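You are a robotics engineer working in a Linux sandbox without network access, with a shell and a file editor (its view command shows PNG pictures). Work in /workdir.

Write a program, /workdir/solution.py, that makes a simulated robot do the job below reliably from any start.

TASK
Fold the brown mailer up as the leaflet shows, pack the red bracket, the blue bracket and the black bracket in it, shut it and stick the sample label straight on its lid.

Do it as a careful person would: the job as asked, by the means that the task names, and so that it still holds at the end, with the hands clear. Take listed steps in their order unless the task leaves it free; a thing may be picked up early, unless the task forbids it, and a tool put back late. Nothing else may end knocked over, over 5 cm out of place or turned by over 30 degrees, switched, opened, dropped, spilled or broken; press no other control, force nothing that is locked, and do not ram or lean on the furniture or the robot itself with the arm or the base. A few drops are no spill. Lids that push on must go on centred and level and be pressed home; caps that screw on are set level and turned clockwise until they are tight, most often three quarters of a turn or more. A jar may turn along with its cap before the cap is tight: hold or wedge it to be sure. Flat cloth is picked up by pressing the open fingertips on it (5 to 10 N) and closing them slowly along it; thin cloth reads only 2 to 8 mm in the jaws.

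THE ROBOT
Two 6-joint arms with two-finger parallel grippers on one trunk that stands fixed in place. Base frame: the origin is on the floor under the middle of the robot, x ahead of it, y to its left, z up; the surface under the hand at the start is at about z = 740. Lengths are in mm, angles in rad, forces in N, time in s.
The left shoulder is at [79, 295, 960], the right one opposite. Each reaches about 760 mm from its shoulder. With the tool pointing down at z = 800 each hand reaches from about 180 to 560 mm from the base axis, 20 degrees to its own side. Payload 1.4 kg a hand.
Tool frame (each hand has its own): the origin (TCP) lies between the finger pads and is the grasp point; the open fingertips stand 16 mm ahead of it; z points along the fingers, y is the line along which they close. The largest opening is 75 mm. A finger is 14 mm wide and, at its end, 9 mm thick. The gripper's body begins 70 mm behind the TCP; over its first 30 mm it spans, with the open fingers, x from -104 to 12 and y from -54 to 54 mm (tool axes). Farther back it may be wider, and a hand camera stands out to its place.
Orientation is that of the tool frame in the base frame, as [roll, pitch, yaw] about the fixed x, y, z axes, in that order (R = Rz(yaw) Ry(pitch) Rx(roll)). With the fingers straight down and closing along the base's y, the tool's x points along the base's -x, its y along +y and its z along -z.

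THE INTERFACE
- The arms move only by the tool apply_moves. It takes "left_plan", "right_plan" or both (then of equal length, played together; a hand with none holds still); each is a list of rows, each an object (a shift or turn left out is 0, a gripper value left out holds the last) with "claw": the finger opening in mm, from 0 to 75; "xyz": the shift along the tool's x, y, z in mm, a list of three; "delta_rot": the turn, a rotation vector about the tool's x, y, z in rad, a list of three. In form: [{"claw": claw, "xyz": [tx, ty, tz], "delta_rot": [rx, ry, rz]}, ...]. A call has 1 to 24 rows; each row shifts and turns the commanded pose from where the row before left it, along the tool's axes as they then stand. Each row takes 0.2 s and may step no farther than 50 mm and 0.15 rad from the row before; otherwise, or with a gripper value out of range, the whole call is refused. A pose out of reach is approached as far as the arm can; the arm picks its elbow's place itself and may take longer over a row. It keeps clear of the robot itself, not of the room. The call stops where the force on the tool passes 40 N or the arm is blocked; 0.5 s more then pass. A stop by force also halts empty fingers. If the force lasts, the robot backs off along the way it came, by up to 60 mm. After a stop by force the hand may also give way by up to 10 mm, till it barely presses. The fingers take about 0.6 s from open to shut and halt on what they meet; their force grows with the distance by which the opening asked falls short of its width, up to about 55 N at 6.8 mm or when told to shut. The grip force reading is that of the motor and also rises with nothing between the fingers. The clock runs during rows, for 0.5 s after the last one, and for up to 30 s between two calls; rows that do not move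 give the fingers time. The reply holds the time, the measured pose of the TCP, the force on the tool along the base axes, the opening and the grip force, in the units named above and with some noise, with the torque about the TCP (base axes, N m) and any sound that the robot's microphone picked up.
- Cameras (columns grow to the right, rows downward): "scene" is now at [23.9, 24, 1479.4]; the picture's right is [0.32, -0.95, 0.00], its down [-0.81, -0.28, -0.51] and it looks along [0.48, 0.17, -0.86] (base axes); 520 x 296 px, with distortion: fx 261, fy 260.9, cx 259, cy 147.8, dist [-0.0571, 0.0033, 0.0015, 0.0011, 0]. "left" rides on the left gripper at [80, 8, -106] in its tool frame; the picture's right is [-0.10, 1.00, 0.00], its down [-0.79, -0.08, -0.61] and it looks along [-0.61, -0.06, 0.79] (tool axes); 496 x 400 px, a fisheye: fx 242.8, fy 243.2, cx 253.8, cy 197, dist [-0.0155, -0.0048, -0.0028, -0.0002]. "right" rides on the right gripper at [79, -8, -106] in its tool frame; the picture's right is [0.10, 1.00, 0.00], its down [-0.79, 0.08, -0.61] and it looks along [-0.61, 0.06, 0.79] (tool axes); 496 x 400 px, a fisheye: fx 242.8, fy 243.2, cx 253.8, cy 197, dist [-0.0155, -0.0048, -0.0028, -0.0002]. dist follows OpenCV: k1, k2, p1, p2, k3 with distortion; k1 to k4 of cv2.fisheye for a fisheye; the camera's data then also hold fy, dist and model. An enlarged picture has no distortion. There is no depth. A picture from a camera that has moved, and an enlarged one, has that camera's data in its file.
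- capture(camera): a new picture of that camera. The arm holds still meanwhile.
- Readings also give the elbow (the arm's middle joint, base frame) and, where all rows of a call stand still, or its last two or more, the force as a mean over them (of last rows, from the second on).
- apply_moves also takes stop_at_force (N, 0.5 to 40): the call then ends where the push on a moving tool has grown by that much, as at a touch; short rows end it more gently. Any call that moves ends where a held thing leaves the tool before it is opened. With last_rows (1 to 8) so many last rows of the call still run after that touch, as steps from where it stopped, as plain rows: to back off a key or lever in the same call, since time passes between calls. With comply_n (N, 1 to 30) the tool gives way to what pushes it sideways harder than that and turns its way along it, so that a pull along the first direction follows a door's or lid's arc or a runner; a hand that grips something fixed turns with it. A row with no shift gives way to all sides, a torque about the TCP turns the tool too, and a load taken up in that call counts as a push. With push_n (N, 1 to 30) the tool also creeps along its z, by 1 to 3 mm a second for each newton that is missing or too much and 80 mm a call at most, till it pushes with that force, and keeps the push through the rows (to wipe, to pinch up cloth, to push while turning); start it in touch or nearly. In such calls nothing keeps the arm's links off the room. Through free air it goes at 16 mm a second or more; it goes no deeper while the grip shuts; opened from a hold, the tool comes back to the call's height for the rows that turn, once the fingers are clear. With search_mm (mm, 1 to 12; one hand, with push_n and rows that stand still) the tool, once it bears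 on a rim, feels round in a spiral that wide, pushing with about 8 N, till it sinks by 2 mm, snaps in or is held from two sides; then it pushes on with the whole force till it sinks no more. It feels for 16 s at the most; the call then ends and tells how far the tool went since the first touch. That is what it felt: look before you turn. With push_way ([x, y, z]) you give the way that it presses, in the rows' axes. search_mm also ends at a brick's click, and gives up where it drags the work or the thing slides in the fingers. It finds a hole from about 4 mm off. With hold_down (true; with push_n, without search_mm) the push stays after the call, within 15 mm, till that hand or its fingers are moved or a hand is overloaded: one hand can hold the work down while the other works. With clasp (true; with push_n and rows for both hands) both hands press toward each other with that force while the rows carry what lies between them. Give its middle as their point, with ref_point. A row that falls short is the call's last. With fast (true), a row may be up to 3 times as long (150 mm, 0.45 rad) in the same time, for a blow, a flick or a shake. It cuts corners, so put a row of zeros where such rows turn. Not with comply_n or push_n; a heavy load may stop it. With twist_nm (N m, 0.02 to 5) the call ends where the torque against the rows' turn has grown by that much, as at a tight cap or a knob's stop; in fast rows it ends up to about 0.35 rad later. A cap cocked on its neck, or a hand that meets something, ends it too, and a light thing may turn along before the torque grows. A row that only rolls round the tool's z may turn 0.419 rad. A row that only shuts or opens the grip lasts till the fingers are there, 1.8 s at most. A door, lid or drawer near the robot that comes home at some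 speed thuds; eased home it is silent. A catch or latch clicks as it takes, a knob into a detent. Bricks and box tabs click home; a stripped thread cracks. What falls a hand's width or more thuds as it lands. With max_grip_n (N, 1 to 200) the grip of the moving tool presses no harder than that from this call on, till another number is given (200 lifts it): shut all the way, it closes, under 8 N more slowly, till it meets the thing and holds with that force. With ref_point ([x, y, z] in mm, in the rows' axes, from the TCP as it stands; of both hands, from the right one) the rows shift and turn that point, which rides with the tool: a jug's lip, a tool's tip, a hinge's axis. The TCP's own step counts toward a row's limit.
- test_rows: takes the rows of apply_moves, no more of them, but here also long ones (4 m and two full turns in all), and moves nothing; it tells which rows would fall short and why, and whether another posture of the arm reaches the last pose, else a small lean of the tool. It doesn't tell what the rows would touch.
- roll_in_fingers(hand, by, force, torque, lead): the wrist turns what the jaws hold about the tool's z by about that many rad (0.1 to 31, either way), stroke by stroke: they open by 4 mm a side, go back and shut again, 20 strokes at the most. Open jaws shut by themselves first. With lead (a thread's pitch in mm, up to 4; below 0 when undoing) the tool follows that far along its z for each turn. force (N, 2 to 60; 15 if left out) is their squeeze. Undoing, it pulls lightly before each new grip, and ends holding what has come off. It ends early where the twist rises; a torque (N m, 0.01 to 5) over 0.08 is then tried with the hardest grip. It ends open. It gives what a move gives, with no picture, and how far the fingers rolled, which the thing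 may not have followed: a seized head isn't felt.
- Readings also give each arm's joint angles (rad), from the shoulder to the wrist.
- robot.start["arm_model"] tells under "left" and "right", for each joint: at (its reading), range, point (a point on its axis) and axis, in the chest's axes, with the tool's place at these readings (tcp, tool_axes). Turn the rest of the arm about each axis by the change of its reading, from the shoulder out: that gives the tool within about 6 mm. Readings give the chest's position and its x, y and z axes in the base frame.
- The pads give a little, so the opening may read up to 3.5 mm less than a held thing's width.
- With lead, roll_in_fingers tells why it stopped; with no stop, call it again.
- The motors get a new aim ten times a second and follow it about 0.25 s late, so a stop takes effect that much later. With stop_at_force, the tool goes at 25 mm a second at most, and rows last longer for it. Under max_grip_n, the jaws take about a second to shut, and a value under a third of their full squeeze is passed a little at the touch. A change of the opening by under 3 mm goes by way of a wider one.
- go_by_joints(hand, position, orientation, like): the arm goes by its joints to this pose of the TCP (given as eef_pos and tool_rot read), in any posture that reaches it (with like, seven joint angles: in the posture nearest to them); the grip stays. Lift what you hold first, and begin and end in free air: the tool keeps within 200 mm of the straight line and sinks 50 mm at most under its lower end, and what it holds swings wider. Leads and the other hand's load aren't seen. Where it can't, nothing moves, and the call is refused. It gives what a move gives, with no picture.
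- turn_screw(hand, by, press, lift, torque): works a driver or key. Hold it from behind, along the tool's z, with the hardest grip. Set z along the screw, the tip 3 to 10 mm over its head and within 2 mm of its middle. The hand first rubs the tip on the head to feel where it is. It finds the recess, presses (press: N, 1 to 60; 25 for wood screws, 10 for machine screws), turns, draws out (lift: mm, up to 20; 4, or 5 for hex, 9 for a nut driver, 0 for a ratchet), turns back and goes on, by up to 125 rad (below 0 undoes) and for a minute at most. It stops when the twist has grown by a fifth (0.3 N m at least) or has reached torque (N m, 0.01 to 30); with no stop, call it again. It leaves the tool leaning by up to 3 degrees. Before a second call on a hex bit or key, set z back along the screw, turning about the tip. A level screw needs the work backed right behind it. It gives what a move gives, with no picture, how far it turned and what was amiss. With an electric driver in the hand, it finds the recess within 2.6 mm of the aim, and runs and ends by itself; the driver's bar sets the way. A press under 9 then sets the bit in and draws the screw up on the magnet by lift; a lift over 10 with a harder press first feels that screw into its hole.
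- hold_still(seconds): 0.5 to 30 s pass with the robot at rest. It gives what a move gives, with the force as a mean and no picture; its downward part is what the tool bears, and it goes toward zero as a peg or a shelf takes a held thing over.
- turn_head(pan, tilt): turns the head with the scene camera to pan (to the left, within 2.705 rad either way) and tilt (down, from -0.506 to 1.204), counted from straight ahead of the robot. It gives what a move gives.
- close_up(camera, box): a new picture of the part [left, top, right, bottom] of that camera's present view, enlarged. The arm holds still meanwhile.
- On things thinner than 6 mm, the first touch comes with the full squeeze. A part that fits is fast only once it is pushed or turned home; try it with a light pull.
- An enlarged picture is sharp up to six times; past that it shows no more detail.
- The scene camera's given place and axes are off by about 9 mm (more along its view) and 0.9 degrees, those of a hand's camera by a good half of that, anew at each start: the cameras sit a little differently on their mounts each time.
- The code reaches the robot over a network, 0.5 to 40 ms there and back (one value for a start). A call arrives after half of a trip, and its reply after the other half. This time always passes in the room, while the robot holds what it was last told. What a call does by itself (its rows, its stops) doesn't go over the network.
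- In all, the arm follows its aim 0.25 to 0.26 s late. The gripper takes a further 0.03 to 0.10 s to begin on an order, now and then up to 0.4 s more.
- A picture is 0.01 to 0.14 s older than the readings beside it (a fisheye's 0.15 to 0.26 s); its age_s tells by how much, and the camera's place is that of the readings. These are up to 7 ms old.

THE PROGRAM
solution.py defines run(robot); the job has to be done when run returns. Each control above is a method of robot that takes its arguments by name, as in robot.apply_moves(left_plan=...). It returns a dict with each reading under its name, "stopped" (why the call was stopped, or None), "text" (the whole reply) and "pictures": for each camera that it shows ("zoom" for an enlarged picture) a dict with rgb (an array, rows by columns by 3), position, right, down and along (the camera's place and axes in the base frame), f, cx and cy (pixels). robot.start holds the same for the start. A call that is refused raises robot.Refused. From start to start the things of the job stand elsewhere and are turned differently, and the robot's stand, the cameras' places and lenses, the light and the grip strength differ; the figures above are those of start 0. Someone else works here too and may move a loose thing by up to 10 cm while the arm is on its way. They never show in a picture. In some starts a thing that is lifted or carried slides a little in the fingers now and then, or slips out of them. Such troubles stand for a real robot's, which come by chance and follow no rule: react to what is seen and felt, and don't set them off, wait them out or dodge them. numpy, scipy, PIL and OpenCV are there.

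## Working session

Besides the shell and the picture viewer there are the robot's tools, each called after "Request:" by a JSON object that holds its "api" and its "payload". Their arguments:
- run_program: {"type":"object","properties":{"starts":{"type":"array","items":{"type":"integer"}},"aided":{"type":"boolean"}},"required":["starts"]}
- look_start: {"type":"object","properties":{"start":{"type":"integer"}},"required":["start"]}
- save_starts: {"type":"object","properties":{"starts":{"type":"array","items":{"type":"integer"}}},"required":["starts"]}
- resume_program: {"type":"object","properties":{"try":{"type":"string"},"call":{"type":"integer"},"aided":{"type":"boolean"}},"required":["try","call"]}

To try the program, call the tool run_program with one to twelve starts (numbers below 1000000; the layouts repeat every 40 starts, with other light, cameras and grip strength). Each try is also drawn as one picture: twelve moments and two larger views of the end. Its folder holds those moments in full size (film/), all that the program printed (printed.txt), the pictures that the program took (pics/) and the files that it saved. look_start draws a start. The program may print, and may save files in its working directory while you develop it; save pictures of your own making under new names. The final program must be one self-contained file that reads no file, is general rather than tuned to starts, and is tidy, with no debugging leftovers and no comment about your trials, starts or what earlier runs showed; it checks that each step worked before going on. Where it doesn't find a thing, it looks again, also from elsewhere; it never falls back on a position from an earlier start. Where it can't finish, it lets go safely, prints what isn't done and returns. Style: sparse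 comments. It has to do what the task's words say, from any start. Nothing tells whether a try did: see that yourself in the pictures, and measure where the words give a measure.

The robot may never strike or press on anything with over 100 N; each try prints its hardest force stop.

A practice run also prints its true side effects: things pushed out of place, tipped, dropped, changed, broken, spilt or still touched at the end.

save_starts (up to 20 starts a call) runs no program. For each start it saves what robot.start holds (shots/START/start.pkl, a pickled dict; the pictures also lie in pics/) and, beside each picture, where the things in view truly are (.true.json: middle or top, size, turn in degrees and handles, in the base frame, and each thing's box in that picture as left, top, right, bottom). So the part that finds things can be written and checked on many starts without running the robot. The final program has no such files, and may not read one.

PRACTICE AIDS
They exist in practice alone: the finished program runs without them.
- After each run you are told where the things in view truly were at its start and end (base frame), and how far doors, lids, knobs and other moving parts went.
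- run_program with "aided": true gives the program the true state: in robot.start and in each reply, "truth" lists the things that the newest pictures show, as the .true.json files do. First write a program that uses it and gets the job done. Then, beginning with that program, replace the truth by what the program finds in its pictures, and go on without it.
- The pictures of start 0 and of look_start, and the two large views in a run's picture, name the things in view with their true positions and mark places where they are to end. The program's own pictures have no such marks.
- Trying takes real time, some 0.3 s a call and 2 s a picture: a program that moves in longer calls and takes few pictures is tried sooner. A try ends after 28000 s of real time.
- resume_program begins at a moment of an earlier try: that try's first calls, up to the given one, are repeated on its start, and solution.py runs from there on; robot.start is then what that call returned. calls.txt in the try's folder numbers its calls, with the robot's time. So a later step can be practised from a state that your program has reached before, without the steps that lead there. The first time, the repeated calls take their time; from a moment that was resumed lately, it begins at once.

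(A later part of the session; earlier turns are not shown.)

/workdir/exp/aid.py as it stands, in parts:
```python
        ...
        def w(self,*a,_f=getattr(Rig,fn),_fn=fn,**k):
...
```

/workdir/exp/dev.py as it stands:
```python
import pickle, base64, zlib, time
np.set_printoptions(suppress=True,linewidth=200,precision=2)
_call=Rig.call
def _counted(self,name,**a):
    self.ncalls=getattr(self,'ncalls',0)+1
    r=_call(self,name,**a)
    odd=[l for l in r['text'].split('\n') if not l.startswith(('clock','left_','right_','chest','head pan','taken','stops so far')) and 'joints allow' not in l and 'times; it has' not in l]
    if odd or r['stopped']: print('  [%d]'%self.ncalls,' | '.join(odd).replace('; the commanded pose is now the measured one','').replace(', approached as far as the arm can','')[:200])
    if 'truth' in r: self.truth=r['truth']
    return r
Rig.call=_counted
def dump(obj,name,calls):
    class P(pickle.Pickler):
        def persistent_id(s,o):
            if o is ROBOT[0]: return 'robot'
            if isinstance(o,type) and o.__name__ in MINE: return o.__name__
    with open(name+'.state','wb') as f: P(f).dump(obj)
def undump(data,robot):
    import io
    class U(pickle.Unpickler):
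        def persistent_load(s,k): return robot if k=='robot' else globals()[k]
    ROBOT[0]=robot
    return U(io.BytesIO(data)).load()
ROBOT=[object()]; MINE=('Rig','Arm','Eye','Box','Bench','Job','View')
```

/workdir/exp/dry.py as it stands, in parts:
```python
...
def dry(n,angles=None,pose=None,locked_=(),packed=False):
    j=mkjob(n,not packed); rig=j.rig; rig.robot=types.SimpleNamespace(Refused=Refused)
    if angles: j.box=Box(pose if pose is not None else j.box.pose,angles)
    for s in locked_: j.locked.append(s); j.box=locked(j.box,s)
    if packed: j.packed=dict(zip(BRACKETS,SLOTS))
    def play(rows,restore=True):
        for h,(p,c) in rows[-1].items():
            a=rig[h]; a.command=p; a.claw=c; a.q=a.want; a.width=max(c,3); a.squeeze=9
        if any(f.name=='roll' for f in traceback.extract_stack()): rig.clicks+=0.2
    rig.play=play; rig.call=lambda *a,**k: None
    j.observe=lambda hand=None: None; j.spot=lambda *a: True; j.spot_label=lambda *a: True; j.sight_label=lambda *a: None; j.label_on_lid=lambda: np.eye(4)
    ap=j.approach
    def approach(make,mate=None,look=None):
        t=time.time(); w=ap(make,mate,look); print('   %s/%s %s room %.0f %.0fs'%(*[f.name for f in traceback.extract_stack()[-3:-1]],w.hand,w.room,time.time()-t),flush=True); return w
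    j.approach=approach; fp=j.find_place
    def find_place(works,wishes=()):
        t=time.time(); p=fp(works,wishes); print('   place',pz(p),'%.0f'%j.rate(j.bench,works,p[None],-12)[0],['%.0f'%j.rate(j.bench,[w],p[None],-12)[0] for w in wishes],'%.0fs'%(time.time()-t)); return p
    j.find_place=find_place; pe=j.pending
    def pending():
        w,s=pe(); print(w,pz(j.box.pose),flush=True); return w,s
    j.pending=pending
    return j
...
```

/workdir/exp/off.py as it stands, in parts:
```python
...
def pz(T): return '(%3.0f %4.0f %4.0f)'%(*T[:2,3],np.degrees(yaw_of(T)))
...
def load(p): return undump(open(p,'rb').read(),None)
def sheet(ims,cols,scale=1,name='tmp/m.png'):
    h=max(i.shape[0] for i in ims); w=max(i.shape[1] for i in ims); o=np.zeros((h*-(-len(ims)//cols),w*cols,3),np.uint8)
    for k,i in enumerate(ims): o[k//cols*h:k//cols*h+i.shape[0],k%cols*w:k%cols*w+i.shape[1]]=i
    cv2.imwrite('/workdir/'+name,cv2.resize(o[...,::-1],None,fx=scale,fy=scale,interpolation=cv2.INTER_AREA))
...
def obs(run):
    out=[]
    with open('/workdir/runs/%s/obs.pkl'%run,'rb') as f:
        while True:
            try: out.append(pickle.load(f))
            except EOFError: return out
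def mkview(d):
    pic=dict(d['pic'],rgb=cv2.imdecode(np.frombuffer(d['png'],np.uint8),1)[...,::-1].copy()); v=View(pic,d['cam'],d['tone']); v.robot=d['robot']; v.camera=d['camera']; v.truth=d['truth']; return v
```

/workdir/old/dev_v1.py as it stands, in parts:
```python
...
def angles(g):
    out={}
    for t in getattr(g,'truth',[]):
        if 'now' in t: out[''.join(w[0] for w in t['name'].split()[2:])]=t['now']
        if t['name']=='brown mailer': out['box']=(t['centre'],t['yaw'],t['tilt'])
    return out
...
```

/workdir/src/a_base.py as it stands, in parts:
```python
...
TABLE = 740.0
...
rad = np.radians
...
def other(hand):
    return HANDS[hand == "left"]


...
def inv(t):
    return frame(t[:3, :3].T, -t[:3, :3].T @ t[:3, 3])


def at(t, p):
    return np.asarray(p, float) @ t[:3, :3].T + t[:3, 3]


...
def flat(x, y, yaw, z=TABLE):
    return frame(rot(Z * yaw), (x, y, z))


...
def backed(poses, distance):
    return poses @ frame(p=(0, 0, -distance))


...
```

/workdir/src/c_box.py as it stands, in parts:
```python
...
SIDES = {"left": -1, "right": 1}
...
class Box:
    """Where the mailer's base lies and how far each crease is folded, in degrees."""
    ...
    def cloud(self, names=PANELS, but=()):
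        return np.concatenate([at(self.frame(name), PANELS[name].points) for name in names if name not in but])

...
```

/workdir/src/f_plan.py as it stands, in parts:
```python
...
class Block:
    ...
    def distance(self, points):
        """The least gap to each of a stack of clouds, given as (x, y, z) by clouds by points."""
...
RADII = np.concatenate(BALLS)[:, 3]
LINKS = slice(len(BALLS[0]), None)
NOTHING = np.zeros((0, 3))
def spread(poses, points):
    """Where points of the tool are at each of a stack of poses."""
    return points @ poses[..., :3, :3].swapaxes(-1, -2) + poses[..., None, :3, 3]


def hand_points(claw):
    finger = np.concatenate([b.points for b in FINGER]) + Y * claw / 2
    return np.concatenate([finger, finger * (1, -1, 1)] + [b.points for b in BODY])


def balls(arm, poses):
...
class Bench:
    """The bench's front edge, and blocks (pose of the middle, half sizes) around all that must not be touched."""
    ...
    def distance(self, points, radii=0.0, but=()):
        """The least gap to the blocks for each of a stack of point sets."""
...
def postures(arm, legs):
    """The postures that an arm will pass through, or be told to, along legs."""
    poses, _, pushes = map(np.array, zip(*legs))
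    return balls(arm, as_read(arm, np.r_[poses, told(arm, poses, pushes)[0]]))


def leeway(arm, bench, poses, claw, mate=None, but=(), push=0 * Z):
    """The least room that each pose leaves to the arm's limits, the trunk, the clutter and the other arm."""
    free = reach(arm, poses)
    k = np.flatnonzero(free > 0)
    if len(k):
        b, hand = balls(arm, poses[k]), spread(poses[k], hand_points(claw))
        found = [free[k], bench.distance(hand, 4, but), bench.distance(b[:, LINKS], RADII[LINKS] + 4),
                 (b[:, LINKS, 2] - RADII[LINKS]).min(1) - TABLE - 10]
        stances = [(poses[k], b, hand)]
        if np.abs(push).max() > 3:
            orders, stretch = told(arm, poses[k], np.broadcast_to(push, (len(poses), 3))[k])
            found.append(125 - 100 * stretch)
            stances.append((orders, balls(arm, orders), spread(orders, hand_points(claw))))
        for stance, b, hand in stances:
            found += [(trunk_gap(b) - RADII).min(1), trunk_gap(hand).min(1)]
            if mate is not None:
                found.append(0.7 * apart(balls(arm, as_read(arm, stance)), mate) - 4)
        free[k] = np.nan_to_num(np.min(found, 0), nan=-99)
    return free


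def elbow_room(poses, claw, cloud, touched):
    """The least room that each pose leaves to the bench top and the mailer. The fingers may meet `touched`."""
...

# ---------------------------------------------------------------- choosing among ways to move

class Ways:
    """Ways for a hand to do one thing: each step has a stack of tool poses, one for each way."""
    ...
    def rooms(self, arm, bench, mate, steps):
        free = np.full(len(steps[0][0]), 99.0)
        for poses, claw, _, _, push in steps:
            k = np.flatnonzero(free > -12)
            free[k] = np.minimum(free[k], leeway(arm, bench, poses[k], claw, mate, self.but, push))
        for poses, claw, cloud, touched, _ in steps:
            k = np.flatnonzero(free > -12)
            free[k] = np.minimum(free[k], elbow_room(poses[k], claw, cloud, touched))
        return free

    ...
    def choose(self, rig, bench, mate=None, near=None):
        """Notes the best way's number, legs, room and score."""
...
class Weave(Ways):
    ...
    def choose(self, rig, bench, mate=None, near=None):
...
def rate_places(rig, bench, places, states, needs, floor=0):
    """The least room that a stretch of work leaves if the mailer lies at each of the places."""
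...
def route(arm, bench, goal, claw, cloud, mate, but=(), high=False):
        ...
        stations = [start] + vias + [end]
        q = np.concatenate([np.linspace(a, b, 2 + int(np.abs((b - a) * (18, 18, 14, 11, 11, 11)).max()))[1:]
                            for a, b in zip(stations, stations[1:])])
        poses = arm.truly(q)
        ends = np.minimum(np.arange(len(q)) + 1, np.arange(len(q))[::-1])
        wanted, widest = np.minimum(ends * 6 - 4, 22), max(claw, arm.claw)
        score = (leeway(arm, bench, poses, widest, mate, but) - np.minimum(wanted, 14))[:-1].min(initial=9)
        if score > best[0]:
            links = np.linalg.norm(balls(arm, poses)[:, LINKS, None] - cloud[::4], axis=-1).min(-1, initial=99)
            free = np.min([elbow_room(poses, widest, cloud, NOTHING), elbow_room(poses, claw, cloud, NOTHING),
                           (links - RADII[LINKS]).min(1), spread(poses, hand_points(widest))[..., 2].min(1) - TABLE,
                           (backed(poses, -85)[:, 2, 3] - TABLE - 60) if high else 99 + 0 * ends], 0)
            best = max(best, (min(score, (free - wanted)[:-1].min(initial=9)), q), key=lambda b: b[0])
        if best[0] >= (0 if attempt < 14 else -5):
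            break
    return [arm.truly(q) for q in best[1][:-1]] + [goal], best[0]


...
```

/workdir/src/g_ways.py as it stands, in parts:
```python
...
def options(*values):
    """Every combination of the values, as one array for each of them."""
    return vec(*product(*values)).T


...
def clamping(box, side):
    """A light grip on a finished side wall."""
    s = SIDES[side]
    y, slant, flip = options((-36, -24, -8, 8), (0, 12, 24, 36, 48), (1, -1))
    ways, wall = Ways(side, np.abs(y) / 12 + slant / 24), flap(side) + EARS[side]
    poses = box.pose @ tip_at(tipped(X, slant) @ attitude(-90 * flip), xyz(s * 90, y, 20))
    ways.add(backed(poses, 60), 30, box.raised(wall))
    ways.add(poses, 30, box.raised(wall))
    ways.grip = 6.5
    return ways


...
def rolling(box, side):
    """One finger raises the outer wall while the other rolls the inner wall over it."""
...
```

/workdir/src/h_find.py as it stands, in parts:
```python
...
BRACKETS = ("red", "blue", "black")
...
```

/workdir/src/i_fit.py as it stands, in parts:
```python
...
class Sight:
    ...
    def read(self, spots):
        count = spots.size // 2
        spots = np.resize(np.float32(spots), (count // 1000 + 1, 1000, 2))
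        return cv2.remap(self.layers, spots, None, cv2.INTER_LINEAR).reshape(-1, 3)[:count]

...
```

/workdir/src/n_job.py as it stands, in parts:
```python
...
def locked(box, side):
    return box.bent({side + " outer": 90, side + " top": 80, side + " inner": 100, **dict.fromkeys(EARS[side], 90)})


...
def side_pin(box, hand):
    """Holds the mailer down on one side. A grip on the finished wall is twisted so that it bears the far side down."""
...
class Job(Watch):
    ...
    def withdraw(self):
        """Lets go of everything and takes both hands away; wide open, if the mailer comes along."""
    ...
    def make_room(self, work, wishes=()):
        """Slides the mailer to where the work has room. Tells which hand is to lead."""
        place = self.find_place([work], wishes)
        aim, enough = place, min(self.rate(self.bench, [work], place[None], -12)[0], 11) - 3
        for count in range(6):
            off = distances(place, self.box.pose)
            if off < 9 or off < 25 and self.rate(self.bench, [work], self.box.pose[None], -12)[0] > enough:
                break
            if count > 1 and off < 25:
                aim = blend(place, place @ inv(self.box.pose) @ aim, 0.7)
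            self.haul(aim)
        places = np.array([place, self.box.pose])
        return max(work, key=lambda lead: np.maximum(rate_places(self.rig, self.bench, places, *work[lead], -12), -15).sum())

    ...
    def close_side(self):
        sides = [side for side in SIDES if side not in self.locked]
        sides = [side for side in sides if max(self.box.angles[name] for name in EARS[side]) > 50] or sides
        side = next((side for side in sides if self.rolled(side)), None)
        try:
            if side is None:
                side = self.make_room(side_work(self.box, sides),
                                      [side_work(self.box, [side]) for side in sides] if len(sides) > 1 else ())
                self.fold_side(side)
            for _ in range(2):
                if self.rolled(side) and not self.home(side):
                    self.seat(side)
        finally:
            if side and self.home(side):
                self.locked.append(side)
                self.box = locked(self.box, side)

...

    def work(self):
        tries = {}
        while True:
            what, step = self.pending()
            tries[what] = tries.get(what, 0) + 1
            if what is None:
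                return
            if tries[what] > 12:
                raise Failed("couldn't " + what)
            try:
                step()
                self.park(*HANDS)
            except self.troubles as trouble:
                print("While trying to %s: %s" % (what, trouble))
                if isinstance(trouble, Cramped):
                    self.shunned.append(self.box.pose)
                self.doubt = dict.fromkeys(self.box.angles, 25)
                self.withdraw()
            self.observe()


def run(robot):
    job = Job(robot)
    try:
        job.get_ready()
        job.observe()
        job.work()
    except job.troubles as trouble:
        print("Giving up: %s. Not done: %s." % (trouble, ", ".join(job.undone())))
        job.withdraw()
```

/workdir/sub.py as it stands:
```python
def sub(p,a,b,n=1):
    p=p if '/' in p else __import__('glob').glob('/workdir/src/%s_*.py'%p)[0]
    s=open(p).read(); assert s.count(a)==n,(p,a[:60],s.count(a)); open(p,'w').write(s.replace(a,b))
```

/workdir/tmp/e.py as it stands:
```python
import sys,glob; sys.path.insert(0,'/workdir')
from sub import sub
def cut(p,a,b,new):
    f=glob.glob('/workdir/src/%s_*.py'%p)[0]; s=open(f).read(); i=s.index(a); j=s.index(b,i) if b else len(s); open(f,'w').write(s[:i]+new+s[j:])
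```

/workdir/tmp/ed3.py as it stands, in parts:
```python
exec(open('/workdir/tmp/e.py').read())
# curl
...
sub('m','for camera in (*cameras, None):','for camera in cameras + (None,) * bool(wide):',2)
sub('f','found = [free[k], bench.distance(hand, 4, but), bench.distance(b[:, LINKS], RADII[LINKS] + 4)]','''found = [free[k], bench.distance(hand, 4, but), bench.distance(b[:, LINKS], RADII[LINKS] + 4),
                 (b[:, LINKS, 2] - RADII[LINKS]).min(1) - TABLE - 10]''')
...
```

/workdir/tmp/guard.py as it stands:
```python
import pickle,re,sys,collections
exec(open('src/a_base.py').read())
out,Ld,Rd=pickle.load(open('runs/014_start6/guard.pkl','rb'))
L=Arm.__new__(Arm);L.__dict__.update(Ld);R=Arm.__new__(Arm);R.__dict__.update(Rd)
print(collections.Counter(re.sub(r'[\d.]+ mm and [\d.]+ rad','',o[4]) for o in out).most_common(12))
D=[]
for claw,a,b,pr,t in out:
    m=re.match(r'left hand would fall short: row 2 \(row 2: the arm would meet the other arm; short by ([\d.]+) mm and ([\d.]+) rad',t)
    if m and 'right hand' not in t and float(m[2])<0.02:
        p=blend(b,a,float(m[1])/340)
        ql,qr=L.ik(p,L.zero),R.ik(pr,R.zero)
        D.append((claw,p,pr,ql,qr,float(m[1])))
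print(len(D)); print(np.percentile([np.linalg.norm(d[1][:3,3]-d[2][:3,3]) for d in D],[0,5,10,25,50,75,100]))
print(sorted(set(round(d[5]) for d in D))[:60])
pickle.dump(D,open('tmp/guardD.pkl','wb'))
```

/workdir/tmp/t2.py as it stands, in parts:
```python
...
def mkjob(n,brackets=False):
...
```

```bash
cd /workdir; cat > tmp/t6.py <<'EOF'
exec(open('/workdir/exp/off.py').read())
ims=[]
for r,c in (('129_start78',478),('129_start40',454),('129_start44',614),('129_start47',826)):
    o=[o for o in obs(r) if o['kind']=='box' and o['call']>=c][0]
    v=mkview(o['views'][0]); ims.append(v.pic['rgb'])
    S=o['views'][0]['robot']
    print(r,o['call'],o['front'],[(int(s[:,2].min()-TABLE),int(s[s[:,2].argmin(),0])) for s in S[:17]])
sheet(ims,2,0.8)
EOF
OMP_NUM_THREADS=1 python3 tmp/t6.py
```

```text
129_start78 480 258.0 [(18, 404), (18, 400), (66, 454), (66, 449), (92, 494), (130, 401), (154, 481), (170, 79), (227, 439), (157, 436), (167, 504), (223, 438), (226, 442), (151, 506), (226, 410), (272, 397), (318, 344)]
129_start40 456 286.0 [(18, 309), (18, 308), (66, 359), (66, 358), (92, 396), (130, 303), (154, 383), (170, 79), (231, 342), (158, 345), (167, 412), (224, 352), (227, 345), (150, 414), (226, 319), (280, 313), (334, 269)]
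129_start44 616 290.0 [(18, 406), (18, 402), (66, 457), (66, 452), (92, 497), (130, 403), (154, 484), (169, 79), (228, 445), (158, 439), (166, 507), (223, 441), (226, 445), (150, 509), (226, 413), (272, 400), (317, 347)]
129_start47 828 282.0 [(18, 407), (18, 404), (66, 458), (66, 453), (91, 498), (130, 405), (153, 485), (169, 80), (229, 446), (157, 441), (166, 509), (223, 443), (226, 447), (150, 511), (225, 415), (271, 402), (316, 348)]
```

View /workdir/tmp/m.png

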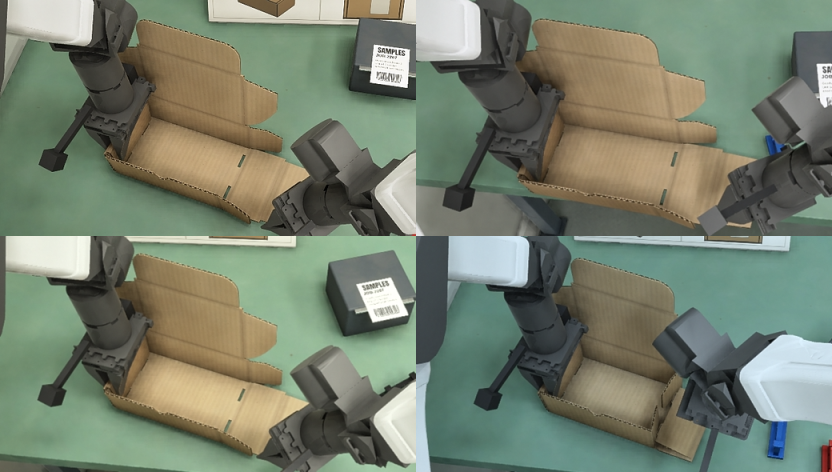

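```bash
cd /workdir; cat > tmp/t6.py <<'EOF'
exec(open('/workdir/exp/off.py').read())
for r,c in (('129_start78',455),('129_start40',454),('129_start44',614)):
    S=sorted(int(f.split('/s')[-1][:-6]) for f in glob.glob('runs/%s/s*.state'%r)); s=max(x for x in S if x<=c)
    j=load('runs/%s/s%d.state'%(r,s)); o=[o for o in obs(r) if o['kind']=='box' and o['call']>=max(c,478 if '78' in r else 0)][0]; j.box=Box(*o['prior'][:2])
    side=j.locked[0]; w=side_pin(j.box,side); a=j.rig[side]; mate=j.postures(rolling(j.box,other(side)))
    y,slant,flip=options((-36,-24,-8,8),(0,12,24,36,48),(1,-1))
    b=balls(a,w.steps[1][0]); fr=w.rooms(a,j.bench,None,w.steps); fm=w.rooms(a,j.bench,mate,w.steps); cl=j.box.cloud()
    d=(np.linalg.norm(b[:,LINKS,None]-cl,axis=-1).min(-1)-RADII[LINKS])
    print(r,pz(j.box.pose),j.box.angles['back'])
    for k in range(len(y)):
        if fr[k]>-6: print(y[k],slant[k],flip[k],'%.0f %.0f'%(fr[k],fm[k]),d[k].round()[:6])
EOF
OMP_NUM_THREADS=1 python3 tmp/t6.py
```

```text
129_start78 (415 203 -100) 83.38212379963436
-36.0 0.0 1.0 -2 -2 [ 34. -15.  44.  68. -14.  94.]
-36.0 12.0 1.0 9 -10 [ 72.  18.  91. 111.  11. 138.]
-36.0 24.0 1.0 -0 -8 [104.  61. 137. 155.  51. 166.]
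-24.0 12.0 1.0 8 -9 [ 60.   8.  80. 101.   1. 126.]
-24.0 24.0 1.0 11 -10 [ 98.  50. 125. 144.  40. 163.]
-8.0 24.0 1.0 17 -10 [ 82.  35. 110. 129.  25. 152.]
8.0 24.0 1.0 2 -13 [ 66.  22.  95. 114.  12. 137.]
8.0 36.0 1.0 1 -4 [ 93.  62. 138. 155.  50. 146.]
129_start40 (338 257 -89) 82.93289610204427
-36.0 0.0 1.0 -1 -3 [ 35. -13.  45.  69. -13.  95.]
-24.0 12.0 1.0 3 -5 [ 61.  11.  80. 102.   3. 127.]
-8.0 12.0 1.0 -6 -6 [ 45.  -0.  66.  89.  -7. 112.]
129_start44 (417 202 -100) 84.14344034923096
-36.0 0.0 1.0 -2 -3 [ 31. -15.  41.  66. -14.  91.]
-36.0 12.0 1.0 11 -14 [ 69.  15.  87. 108.   9. 134.]
-36.0 24.0 1.0 1 -6 [104.  58. 133. 152.  48. 166.]
-24.0 12.0 1.0 8 -14 [ 57.   6.  77.  98.  -1. 123.]
-24.0 24.0 1.0 12 -9 [ 95.  47. 122. 141.  37. 163.]
-8.0 24.0 1.0 16 -11 [ 79.  33. 107. 126.  23. 149.]
8.0 24.0 1.0 1 -15 [ 64.  19.  92. 111.   9. 134.]
8.0 36.0 1.0 5 0 [ 93.  59. 135. 152.  47. 146.]
```

```bash
cd /workdir; cat > tmp/ed4.py <<'EOF'
exec(open('/workdir/tmp/e.py').read())
sub('f','''bench.distance(b[:, LINKS], RADII[LINKS] + 4),
                 (b[:, LINKS, 2] - RADII[LINKS]).min(1) - TABLE - 10]''','''bench.distance(b[:, LINKS], RADII[LINKS] + 4)]''')
sub('f','''# ---------------------------------------------------------------- choosing among''','''def link_room(arm, poses, cloud):
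    """The least room that the wrist and forearm leave to the mailer."""
    centres, cloud = balls(arm, poses)[:, LINKS], cloud[cloud[:, 2] > TABLE + 40][::2]
    squares = (centres * centres).sum(-1)[..., None] + (cloud * cloud).sum(-1) - 2 * centres @ cloud.T
    return (np.sqrt(np.abs(squares.min(-1, initial=1e4))) - RADII[LINKS]).min(1)


# ---------------------------------------------------------------- choosing among''')
sub('f','free[k] = np.minimum(free[k], elbow_room(poses[k], claw, cloud, touched))','free[k] = np.min([free[k], elbow_room(poses[k], claw, cloud, touched), link_room(arm, poses[k], cloud) + 3], 0)')
cut('f','            links = np.linalg.norm(balls','                           (backed(poses, -85)','''            free = np.min([elbow_room(poses, widest, cloud, NOTHING), elbow_room(poses, claw, cloud, NOTHING),
                           link_room(arm, poses, cloud), spread(poses, hand_points(widest))[..., 2].min(1) - TABLE,
''')
sub('g','(0, 12, 24, 36, 48), (1, -1))','(12, 18, 24, 30, 36, 44), (1, -1))')
EOF
python3 tmp/ed4.py
cat > tmp/t5.py <<'EOF'
exec(open('/workdir/tmp/t2.py').read().split("if __name__")[0])
j=mkjob(0); j.bench=Bench(); j.bench.front=200
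b0=Box(flat(400,0,rad(-90)),dict(front=85,back=85))
def mv(w,T):
    n=Ways(w.hand,w.cost); n.steps=[(T@p,c,at(T,cl),at(T,t),T[:3,:3]@f) for p,c,cl,t,f in w.steps]; return n
W={}
for side in SIDES:
    W[side,1]=rolling(b0,side),side_pin(b0,other(side)); b=locked(b0,other(side)); W[side,2]=rolling(b,side),side_pin(b,other(side))
print('cols y=0,60,120,180,240,300; per cell R1 L2 | L1 R2')
for yaw in (-120,-105,-90,-75):
  print('yaw',yaw)
  for x in (340,380,420,460):
    s=''
    for y in (0,60,120,180,240,300):
        T=flat(x,y,rad(yaw))@inv(b0.pose)
        for key in (('right',1),('left',2),('left',1),('right',2)):
            a=mv(W[key][0],T).choose(j.rig,j.bench)
            if a.room<-10: s+='  .'; continue
            b=mv(W[key][1],T).choose(j.rig,j.bench,postures(j.rig[a.hand],a.legs))
            s+='%3.0f'%min(a.room,b.room) if b.room>-10 else '  -'
        s+=' |'
    print(x,s,flush=True)
EOF
time OMP_NUM_THREADS=1 python3 tmp/t5.py
```

```text
cols y=0,60,120,180,240,300; per cell R1 L2 | L1 R2
yaw -120
340   . -8  9  . |  . -8 10  . |  . -8  7  . |  .  .  .  . |  .  .  .  . |  .  .  .  . |
380   . -0  9  . |  .  4  9  . |  .  4  5  . |  .  .  .  . |  .  .  .  . |  .  .  .  . |
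420   .  6  8  . |  .  6 11  . |  .  .  .  . |  .  .  .  . |  .  .  .  . |  .  .  .  . |
460   .  .  .  . |  .  .  .  . |  .  .  .  . |  .  .  .  . |  .  .  .  . |  .  .  .  . |
yaw -105
340   . -8  7  . |  . -7  9  . |  .  .  .  . |  .  .  .  . |  .  .  .  . |  .  .  .  . |
380   . -5 11  . |  . -2 11  . |  .  2 11  . |  .  7 11  . |  .  .  .  . |  .  .  .  . |
420   .  2 11  . |  .  2 11  . |  .  5 11  . | 11  8 11  3 |  .  .  .  . |  .  .  .  . |
460  11  5 11  6 | 11  5 11  7 | 11  7 11 10 | 11  9 10  3 |  .  .  .  . |  .  .  .  . |
yaw -90
340  -6 -9 -6 -9 | -4  .  . -5 | -3  .  . -3 | -2  .  . -8 | -1  .  . -7 |  .  .  .  . |
380  11 -4 11 -4 | 11 -3 11 -1 | 11  0  8  0 | 11  .  .  5 | 11  .  . -4 |  . -7  3  . |
420  11  4 11  4 | 11  7 11  1 | 11  6 11  3 | 11  7 11  7 |  7  1 10 -1 |  . -6 -1  . |
460  11  9 11  9 | 11 11 11  8 | 11  9 11  6 | 11  8 11 10 |  . -1  6  . |  .  -  -  . |
yaw -75
340   7  .  . -8 |  4  .  . -8 |  2  .  . -7 |  8  .  .  - | 11  .  .  - |  2  .  .  - |
380  11  .  . -5 |  8  .  . -6 |  8  .  . -2 | 11  .  .  1 | 11  .  .  4 |  .  .  .  . |
420  11  .  .  6 | 11  4  8  7 | 11  6 11  2 | 11 10 10  5 | 11 10 10 13 |  .  2 -8  . |
460  11  6 11  6 | 11  7 11 11 | 11 10 11  7 | 11 13 11  9 |  2  8  1  2 |  . -5  -  . |
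real	2m24.671s
user	1m24.972s
sys	0m38.949s
```

```bash
cd /workdir; cat > tmp/ed5.py <<'EOF'
exec(open('/workdir/tmp/e.py').read())
sub('n','np.maximum(rate_places(self.rig, self.bench, places, *work[lead], -12), -15).sum())','np.clip(rate_places(self.rig, self.bench, places, *work[lead], -12), -15, 8).sum())')
sub('n','sides = [side for side in SIDES if side not in self.locked]','sides = [side for side in ("right", "left") if side not in self.locked]')
sub('n','''    def work(self):''','''    def undone(self):
        stages = {"fold the mailer up": len(self.locked) == 2, "pack the brackets": len(self.packed) == len(BRACKETS),
                  "shut the lid": self.pressed, "stick the label on": self.labelled}
        return [what for what, done in stages.items() if not done]

    def work(self):''')
sub('n','''        job.withdraw()
''','''        if job.box:
            job.withdraw()
''')
EOF
grep -c "def undone" src/n_job.py; python3 tmp/ed5.py; export OMP_NUM_THREADS=1; (timeout 400 python3 exp/dry.py 6 > tmp/d6.txt 2>&1 &  timeout 400 python3 exp/dry.py 22 > tmp/d22.txt 2>&1; wait); for n in 6 22; do tr '\n' ';' < tmp/d$n.txt | sed -E 's/ +/ /g; s/ room//g; s/[a-z_]+\///g; s/ [01]s;/;/g' | cut -c1-2600; echo; done
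```

```text
0
raise the front wall (451 53 -86); pry_front left 48;raise the front wall (451 53 -86); pry_front left 26;raise the front wall (451 53 -86); place (480 180 -140) 14 ['14']; haul left 9;set the front wall upright (480 180 -140); place (440 180 -130) 22 []; haul left 32; pin right 11; set_front left 10;set the back wall upright (440 180 -130); place (420 230 -120) 17 []; haul left 25; take_ear left 25; take_ear right 15; set_back left 9;close the sides (420 230 -120); place (420 105 -90) 17 ['9', '17'] 14s; haul left 25; pin left 11 2s; tuck_ear right 10 2s; tuck_ear right 2 2s; curl right 14; lift right 49; roll right 14;close the sides (420 105 -90); place (420 105 -90) 17 []; pin right 7; tuck_ear left 11 2s; tuck_ear left 4 2s; curl left 10; lift left 50; roll left 7;pack the brackets (420 105 -90); place (400 -70 -100) 16 ['12'] 4s; haul left 28;Traceback (most recent call last):; File "/dry.py", line 28, in <module>; j=dry(int(sys.argv[1])); j.work(); ~~~~~~^^; File "<string>", line 861, in work; File "<string>", line 638, in pack; File "<string>", line 594, in carry; File "/dry.py", line 18, in approach; t=time.time(); w=ap(make,mate,look); print(' %%s %s %.0f %.0fs'%(*[f.name for f in traceback.extract_stack()[-3:-1]],w.hand,w.room,time.time()-t),flush=True); return w; ~~^^^^^^^^^^^^^^^^; File "<string>", line 142, in approach; File "<string>", line 227, in look;TypeError: dry.<locals>.<lambda>() got an unexpected keyword argument 'wide';

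raise the front wall (376 210 -119); pry_front left 31;raise the front wall (376 210 -119); pry_front left 31;raise the front wall (376 210 -119); place (400 205 -140) 21 ['-25']; haul left 3;set the front wall upright (400 205 -140); place (400 205 -140) 20 []; pin right 11; set_front left 16;set the back wall upright (400 205 -140); place (360 280 -110) 0 [] 2s; haul left 25; take_ear left 17; take_ear right 0; set_back left 9;close the sides (360 280 -110); place (420 130 -90) 29 ['-99', '29'] 11s; haul left 17; pin right 11 2s; tuck_ear left 11 2s; tuck_ear left 4 2s; curl left 11; lift left 24; roll left 31;close the sides (420 130 -90); place (400 230 -90) 19 [] 6s; haul left 28; pin left -3; tuck_ear right 9; tuck_ear right -2; curl right 14; lift right 35; roll right 1;pack the brackets (400 230 -90); place (420 -20 -90) 14 ['8'] 3s; haul left 25;Traceback (most recent call last):; File "/dry.py", line 28, in <module>; j=dry(int(sys.argv[1])); j.work(); ~~~~~~^^; File "<string>", line 861, in work; File "<string>", line 638, in pack; File "<string>", line 594, in carry; File "/dry.py", line 18, in approach; t=time.time(); w=ap(make,mate,look); print(' %%s %s %.0f %.0fs'%(*[f.name for f in traceback.extract_stack()[-3:-1]],w.hand,w.room,time.time()-t),flush=True); return w; ~~^^^^^^^^^^^^^^^^; File "<string>", line 142, in approach; File "<string>", line 227, in look;TypeError: dry.<locals>.<lambda>() got an unexpected keyword argument 'wide';
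```

```bash
cd /workdir; sed -i 's/j.spot=lambda \*a: True; j.spot_label=lambda \*a: True/j.spot=lambda *a,**k: True; j.spot_label=lambda *a,**k: True/' exp/dry.py; cat > tmp/dl.py <<'EOF'
exec(open('/workdir/exp/dry.py').read().split("if __name__")[0])
for n in map(int,sys.argv[1:]):
    print('\n== %d'%n,end=' ')
    j=dry(n,dict(front=90,back=84),flat(430,105,rad(-90)),('left','right'),True)
    try: j.work()
    except Failed as e: print('GAVE UP',e)
EOF
cat > tmp/sq.sh <<'EOF'
cat "$@" | tr '\n' ';' | sed -E 's/ +/ /g; s/ room//g; s/[a-z_]+\///g; s/ [0-4]s;/;/g; s/== /\n== /g; s/ left / L /g; s/ right / R /g; s/the //g'; echo
EOF
export OMP_NUM_THREADS=1; (timeout 500 python3 tmp/dl.py 6 1 3 13 37 20 > tmp/d6.txt 2>&1 &  timeout 500 python3 tmp/dl.py 22 0 30 9 25 12 > tmp/d22.txt 2>&1; wait); bash tmp/sq.sh tmp/d6.txt tmp/d22.txt | cut -c1-1100
```

```text
Traceback (most recent call last):; File "/dl.py", line 1, in <module>; exec(open('/dry.py').read().split("if __name__")[0]); ~~~~^^^^^^^^^^^^^^^^^^^^^^^^^^^^^^^^^^^^^^^^^^^^^^^^^^^^^^^^^^^^; File "<string>", line 2; exec(open('/t2.py').read().split("; ^;SyntaxError: unterminated string literal (detected at line 2);Traceback (most recent call last):; File "/dl.py", line 1, in <module>; exec(open('/dry.py').read().split("if __name__")[0]); ~~~~^^^^^^^^^^^^^^^^^^^^^^^^^^^^^^^^^^^^^^^^^^^^^^^^^^^^^^^^^^^^; File "<string>", line 2; exec(open('/t2.py').read().split("; ^;SyntaxError: unterminated string literal (detected at line 2);
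```

```bash
cd /workdir; sed -i '1s/.*/exec(open("\/workdir\/exp\/dry.py").read().rsplit("if __name__",1)[0])/' tmp/dl.py; export OMP_NUM_THREADS=1; (timeout 500 python3 tmp/dl.py 6 1 3 13 37 20 > tmp/d6.txt 2>&1 &  timeout 500 python3 tmp/dl.py 22 0 30 9 25 12 > tmp/d22.txt 2>&1; wait); bash tmp/sq.sh tmp/d6.txt tmp/d22.txt | cut -c1-1100
```

```text
;
== 6 fold wings and tuck (430 105 -90); place (420 -20 -90) 10 []; haul L 28; fold_flaps L 20; bend R 20; fold_wing R 22; bend L 10; bend L 10; fold_wing L 10; place (400 5 -110) 15 ['40'];shut lid (400 5 -110); shut R 8; shut L 23;press lid home (395 7 -110); press_lid R 28;stick label on (395 7 -110); stick R 8; stick L 28; stick L 24;None (395 7 -110);;
== 1 fold wings and tuck (430 105 -90); place (360 55 -80) 2 [] 7s; haul L 28; fold_flaps R 17; bend L 18; fold_wing L 22; bend R 4; bend R 10; fold_wing R 2; place (360 30 -70) 10 ['35'];shut lid (360 30 -70); shut L 5; shut R 6;press lid home (355 28 -70); press_lid L 28;stick label on (355 28 -70); stick L 6; stick R 23; stick R 38;None (355 28 -70);;
== 3 fold wings and tuck (430 105 -90); place (360 -70 -100) 9 [] 7s; haul L 28; fold_flaps L 11; bend R 18; fold_wing R 14; bend L 9; bend L 10; fold_wing L 14; place (380 5 -110) 22 ['22'];shut lid (380 5 -110); shut R 7; shut L 13;press lid home (375 7 -110); press_lid R 28;stick label on (375 7 -110); stick R 6; stick L 23; stick L 38;None (375 7 -110);;
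== 13 fold wings and tuck (430 105 -90); place (400 -45 -100) 11 [] 5s; haul L 28; fold_flaps L 10; bend R 18; fold_wing R 13; bend L 13; bend L 10; fold_wing L 8; place (380 -20 -110) 15 ['35'];shut lid (380 -20 -110); shut R 6; shut L 13;press lid home (375 -18 -110); press_lid R 28;stick label on (375 -18 -110); stick R 6; stick L 23; stick L 35;None (375 -18 -110);;
== 37 fold wings and tuck (430 105 -90); place (460 5 -90) 7 []; haul L 28; fold_flaps L 20; bend R 20; fold_wing R 9; bend L 14; bend L 11; fold_wing L 6; place (500 180 -60) 5 ['9'] 5s;shut lid (500 180 -60); shut L 5; shut R 28;press lid home (496 178 -60); press_lid L 25;stick label on (496 178 -60); stick L 8;While trying to stick label on: R hand has no;stick label on (496 178 -60); stick L 8;While trying to stick label on: R hand has no;stick label on (496 178 -60); stick L 8;While trying to stick label on: R hand has no;stick label on (496 178 -60); stick L 8;While trying to stick label on: R hand has no;stick label on (496 178 -60); stick L 8;While trying to stick label on: R hand has no;stick label on (496 178 -60); stick L 8;While trying to stick label on: R hand has no;stick label on (496 178 -60); stick L 8;While trying to stick label on: R hand has no;stick label on (496 178 -60); stick L 8;While trying to stick label on: R hand has no;stick label on (496 178 -60); stick L 8;While trying to stick label on: R hand has no;stick label on (496 178 -60); stick L 8;While tryi
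== 20 fold wings and tuck (430 105 -90); place (360 55 -80) 2 [] 5s; haul L 28; fold_flaps R 9; bend L 18; fold_wing L 22; bend R 4; bend R 10; fold_wing R 2; place (360 55 -80) 8 ['29'];shut lid (360 55 -80); shut L 5; shut R 7;press lid home (355 54 -80); press_lid L 28;stick label on (355 54 -80); stick L 5; stick R 22;While trying to stick label on: L hand has no free way;Traceback (most recent call last):; File "<string>", line 861, in work; File "<string>", line 807, in stick; File "<string>", line 115, in park; File "<string>", line 107, in travel;Cramped: L hand has no free way;;During handling of above exception, another exception occurred:;;Traceback (most recent call last):; File "<string>", line 203, in withdraw; File "<string>", line 115, in park; File "<string>", line 107, in travel;Cramped: L hand has no free way;;During handling of above exception, another exception occurred:;;Traceback (most recent call last):; File "/dl.py", line 5, in <module>; try: j.work(); ~~~~~~^^; File "<string>", line 868, in work; File "<string>", line 206, in withdraw; File "<string>", line
== 22 fold wings and tuck (430 105 -90); place (420 -20 -90) 10 []; haul L 28; fold_flaps L 20; bend R 20; fold_wing R 6; bend L 10; bend L 10; fold_wing L 10; place (380 5 -120) 13 ['36'];shut lid (380 5 -120); shut R 6; shut L 14;press lid home (376 8 -120); press_lid L 28;stick label on (376 8 -120); stick R 6; stick L 23;While trying to stick label on: R hand has no free way;stick label on (376 8 -120); stick R 6; stick L 23;While trying to stick label on: R hand has no free way;stick label on (376 8 -120); stick R 6; stick L 23;While trying to stick label on: R hand has no free way;stick label on (376 8 -120); stick R 6; stick L 23;While trying to stick label on: R hand has no free way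;stick label on (376 8 -120); stick R 6; stick L 23;While trying to stick label on: R hand has no free way;stick label on (376 8 -120); stick R 6; stick L 23;While trying to stick label on: R hand has no free way;stick label on (376 8 -120); stick R 6; stick L 23;While trying to stick label on: R hand has no free way;stick label on (376 8 -120); stick R 6; stick L 23;While trying to stick label on:
== 0 fold wings and tuck (430 105 -90); place (360 105 -80) 2 [] 9s; haul L 28; fold_flaps R 9; bend L 12; fold_wing L 24; bend R 7; bend R 9; fold_wing R 2; place (400 180 -70) 19 ['42'];shut lid (400 180 -70); shut L 7; shut R 28;press lid home (395 178 -70); press_lid L 28;stick label on (395 178 -70); stick L 8; stick R 9; stick R 37;None (395 178 -70);;
== 30 fold wings and tuck (430 105 -90); place (360 -70 -100) 6 [] 5s; haul L 28; fold_flaps L 6; bend R 18; fold_wing R 14; bend L 9; bend L 10; fold_wing L 14; place (360 -70 -100) 10 ['18'];shut lid (360 -70 -100); shut R 6; shut L 3;press lid home (355 -69 -100); press_lid R 28;stick label on (355 -69 -100); stick R 5; stick L 10; stick L 27;None (355 -69 -100);;
== 9 fold wings and tuck (430 105 -90); place (420 -20 -90) 10 []; haul L 28; fold_flaps L 20; bend R 20; fold_wing R 14; bend L 10; bend L 10; fold_wing L 10; place (440 -20 -110) 20 ['20'];shut lid (440 -20 -110); shut R 5; shut L 28;press lid home (435 -18 -110); press_lid R 28;stick label on (435 -18 -110); stick L 6; stick R 23; stick R 25;None (435 -18 -110);;
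== 25 fold wings and tuck (430 105 -90); place (360 55 -80) 2 [] 9s; haul L 28; fold_flaps R 19; bend L 18; fold_wing L 22; bend R 4; bend R 9; fold_wing R 2; place (380 30 -70) 18 ['15'];shut lid (380 30 -70); shut L 5; shut R 18;press lid home (375 28 -70); press_lid L 28;stick label on (375 28 -70); stick L 5; stick R 22; stick R 34;None (375 28 -70);;
== 12 fold wings and tuck (430 105 -90); place (420 -20 -90) 10 []; haul L 28; fold_flaps L 20; bend R 20; fold_wing R 12; bend L 10; bend L 10; fold_wing L 10; place (400 5 -110) 25 ['22'];shut lid (400 5 -110); shut R 7; shut L 23;press lid home (395 7 -110); press_lid R 28;stick label on (395 7 -110); stick R 8; stick L 28; stick L 24;None (395 7 -110);
```

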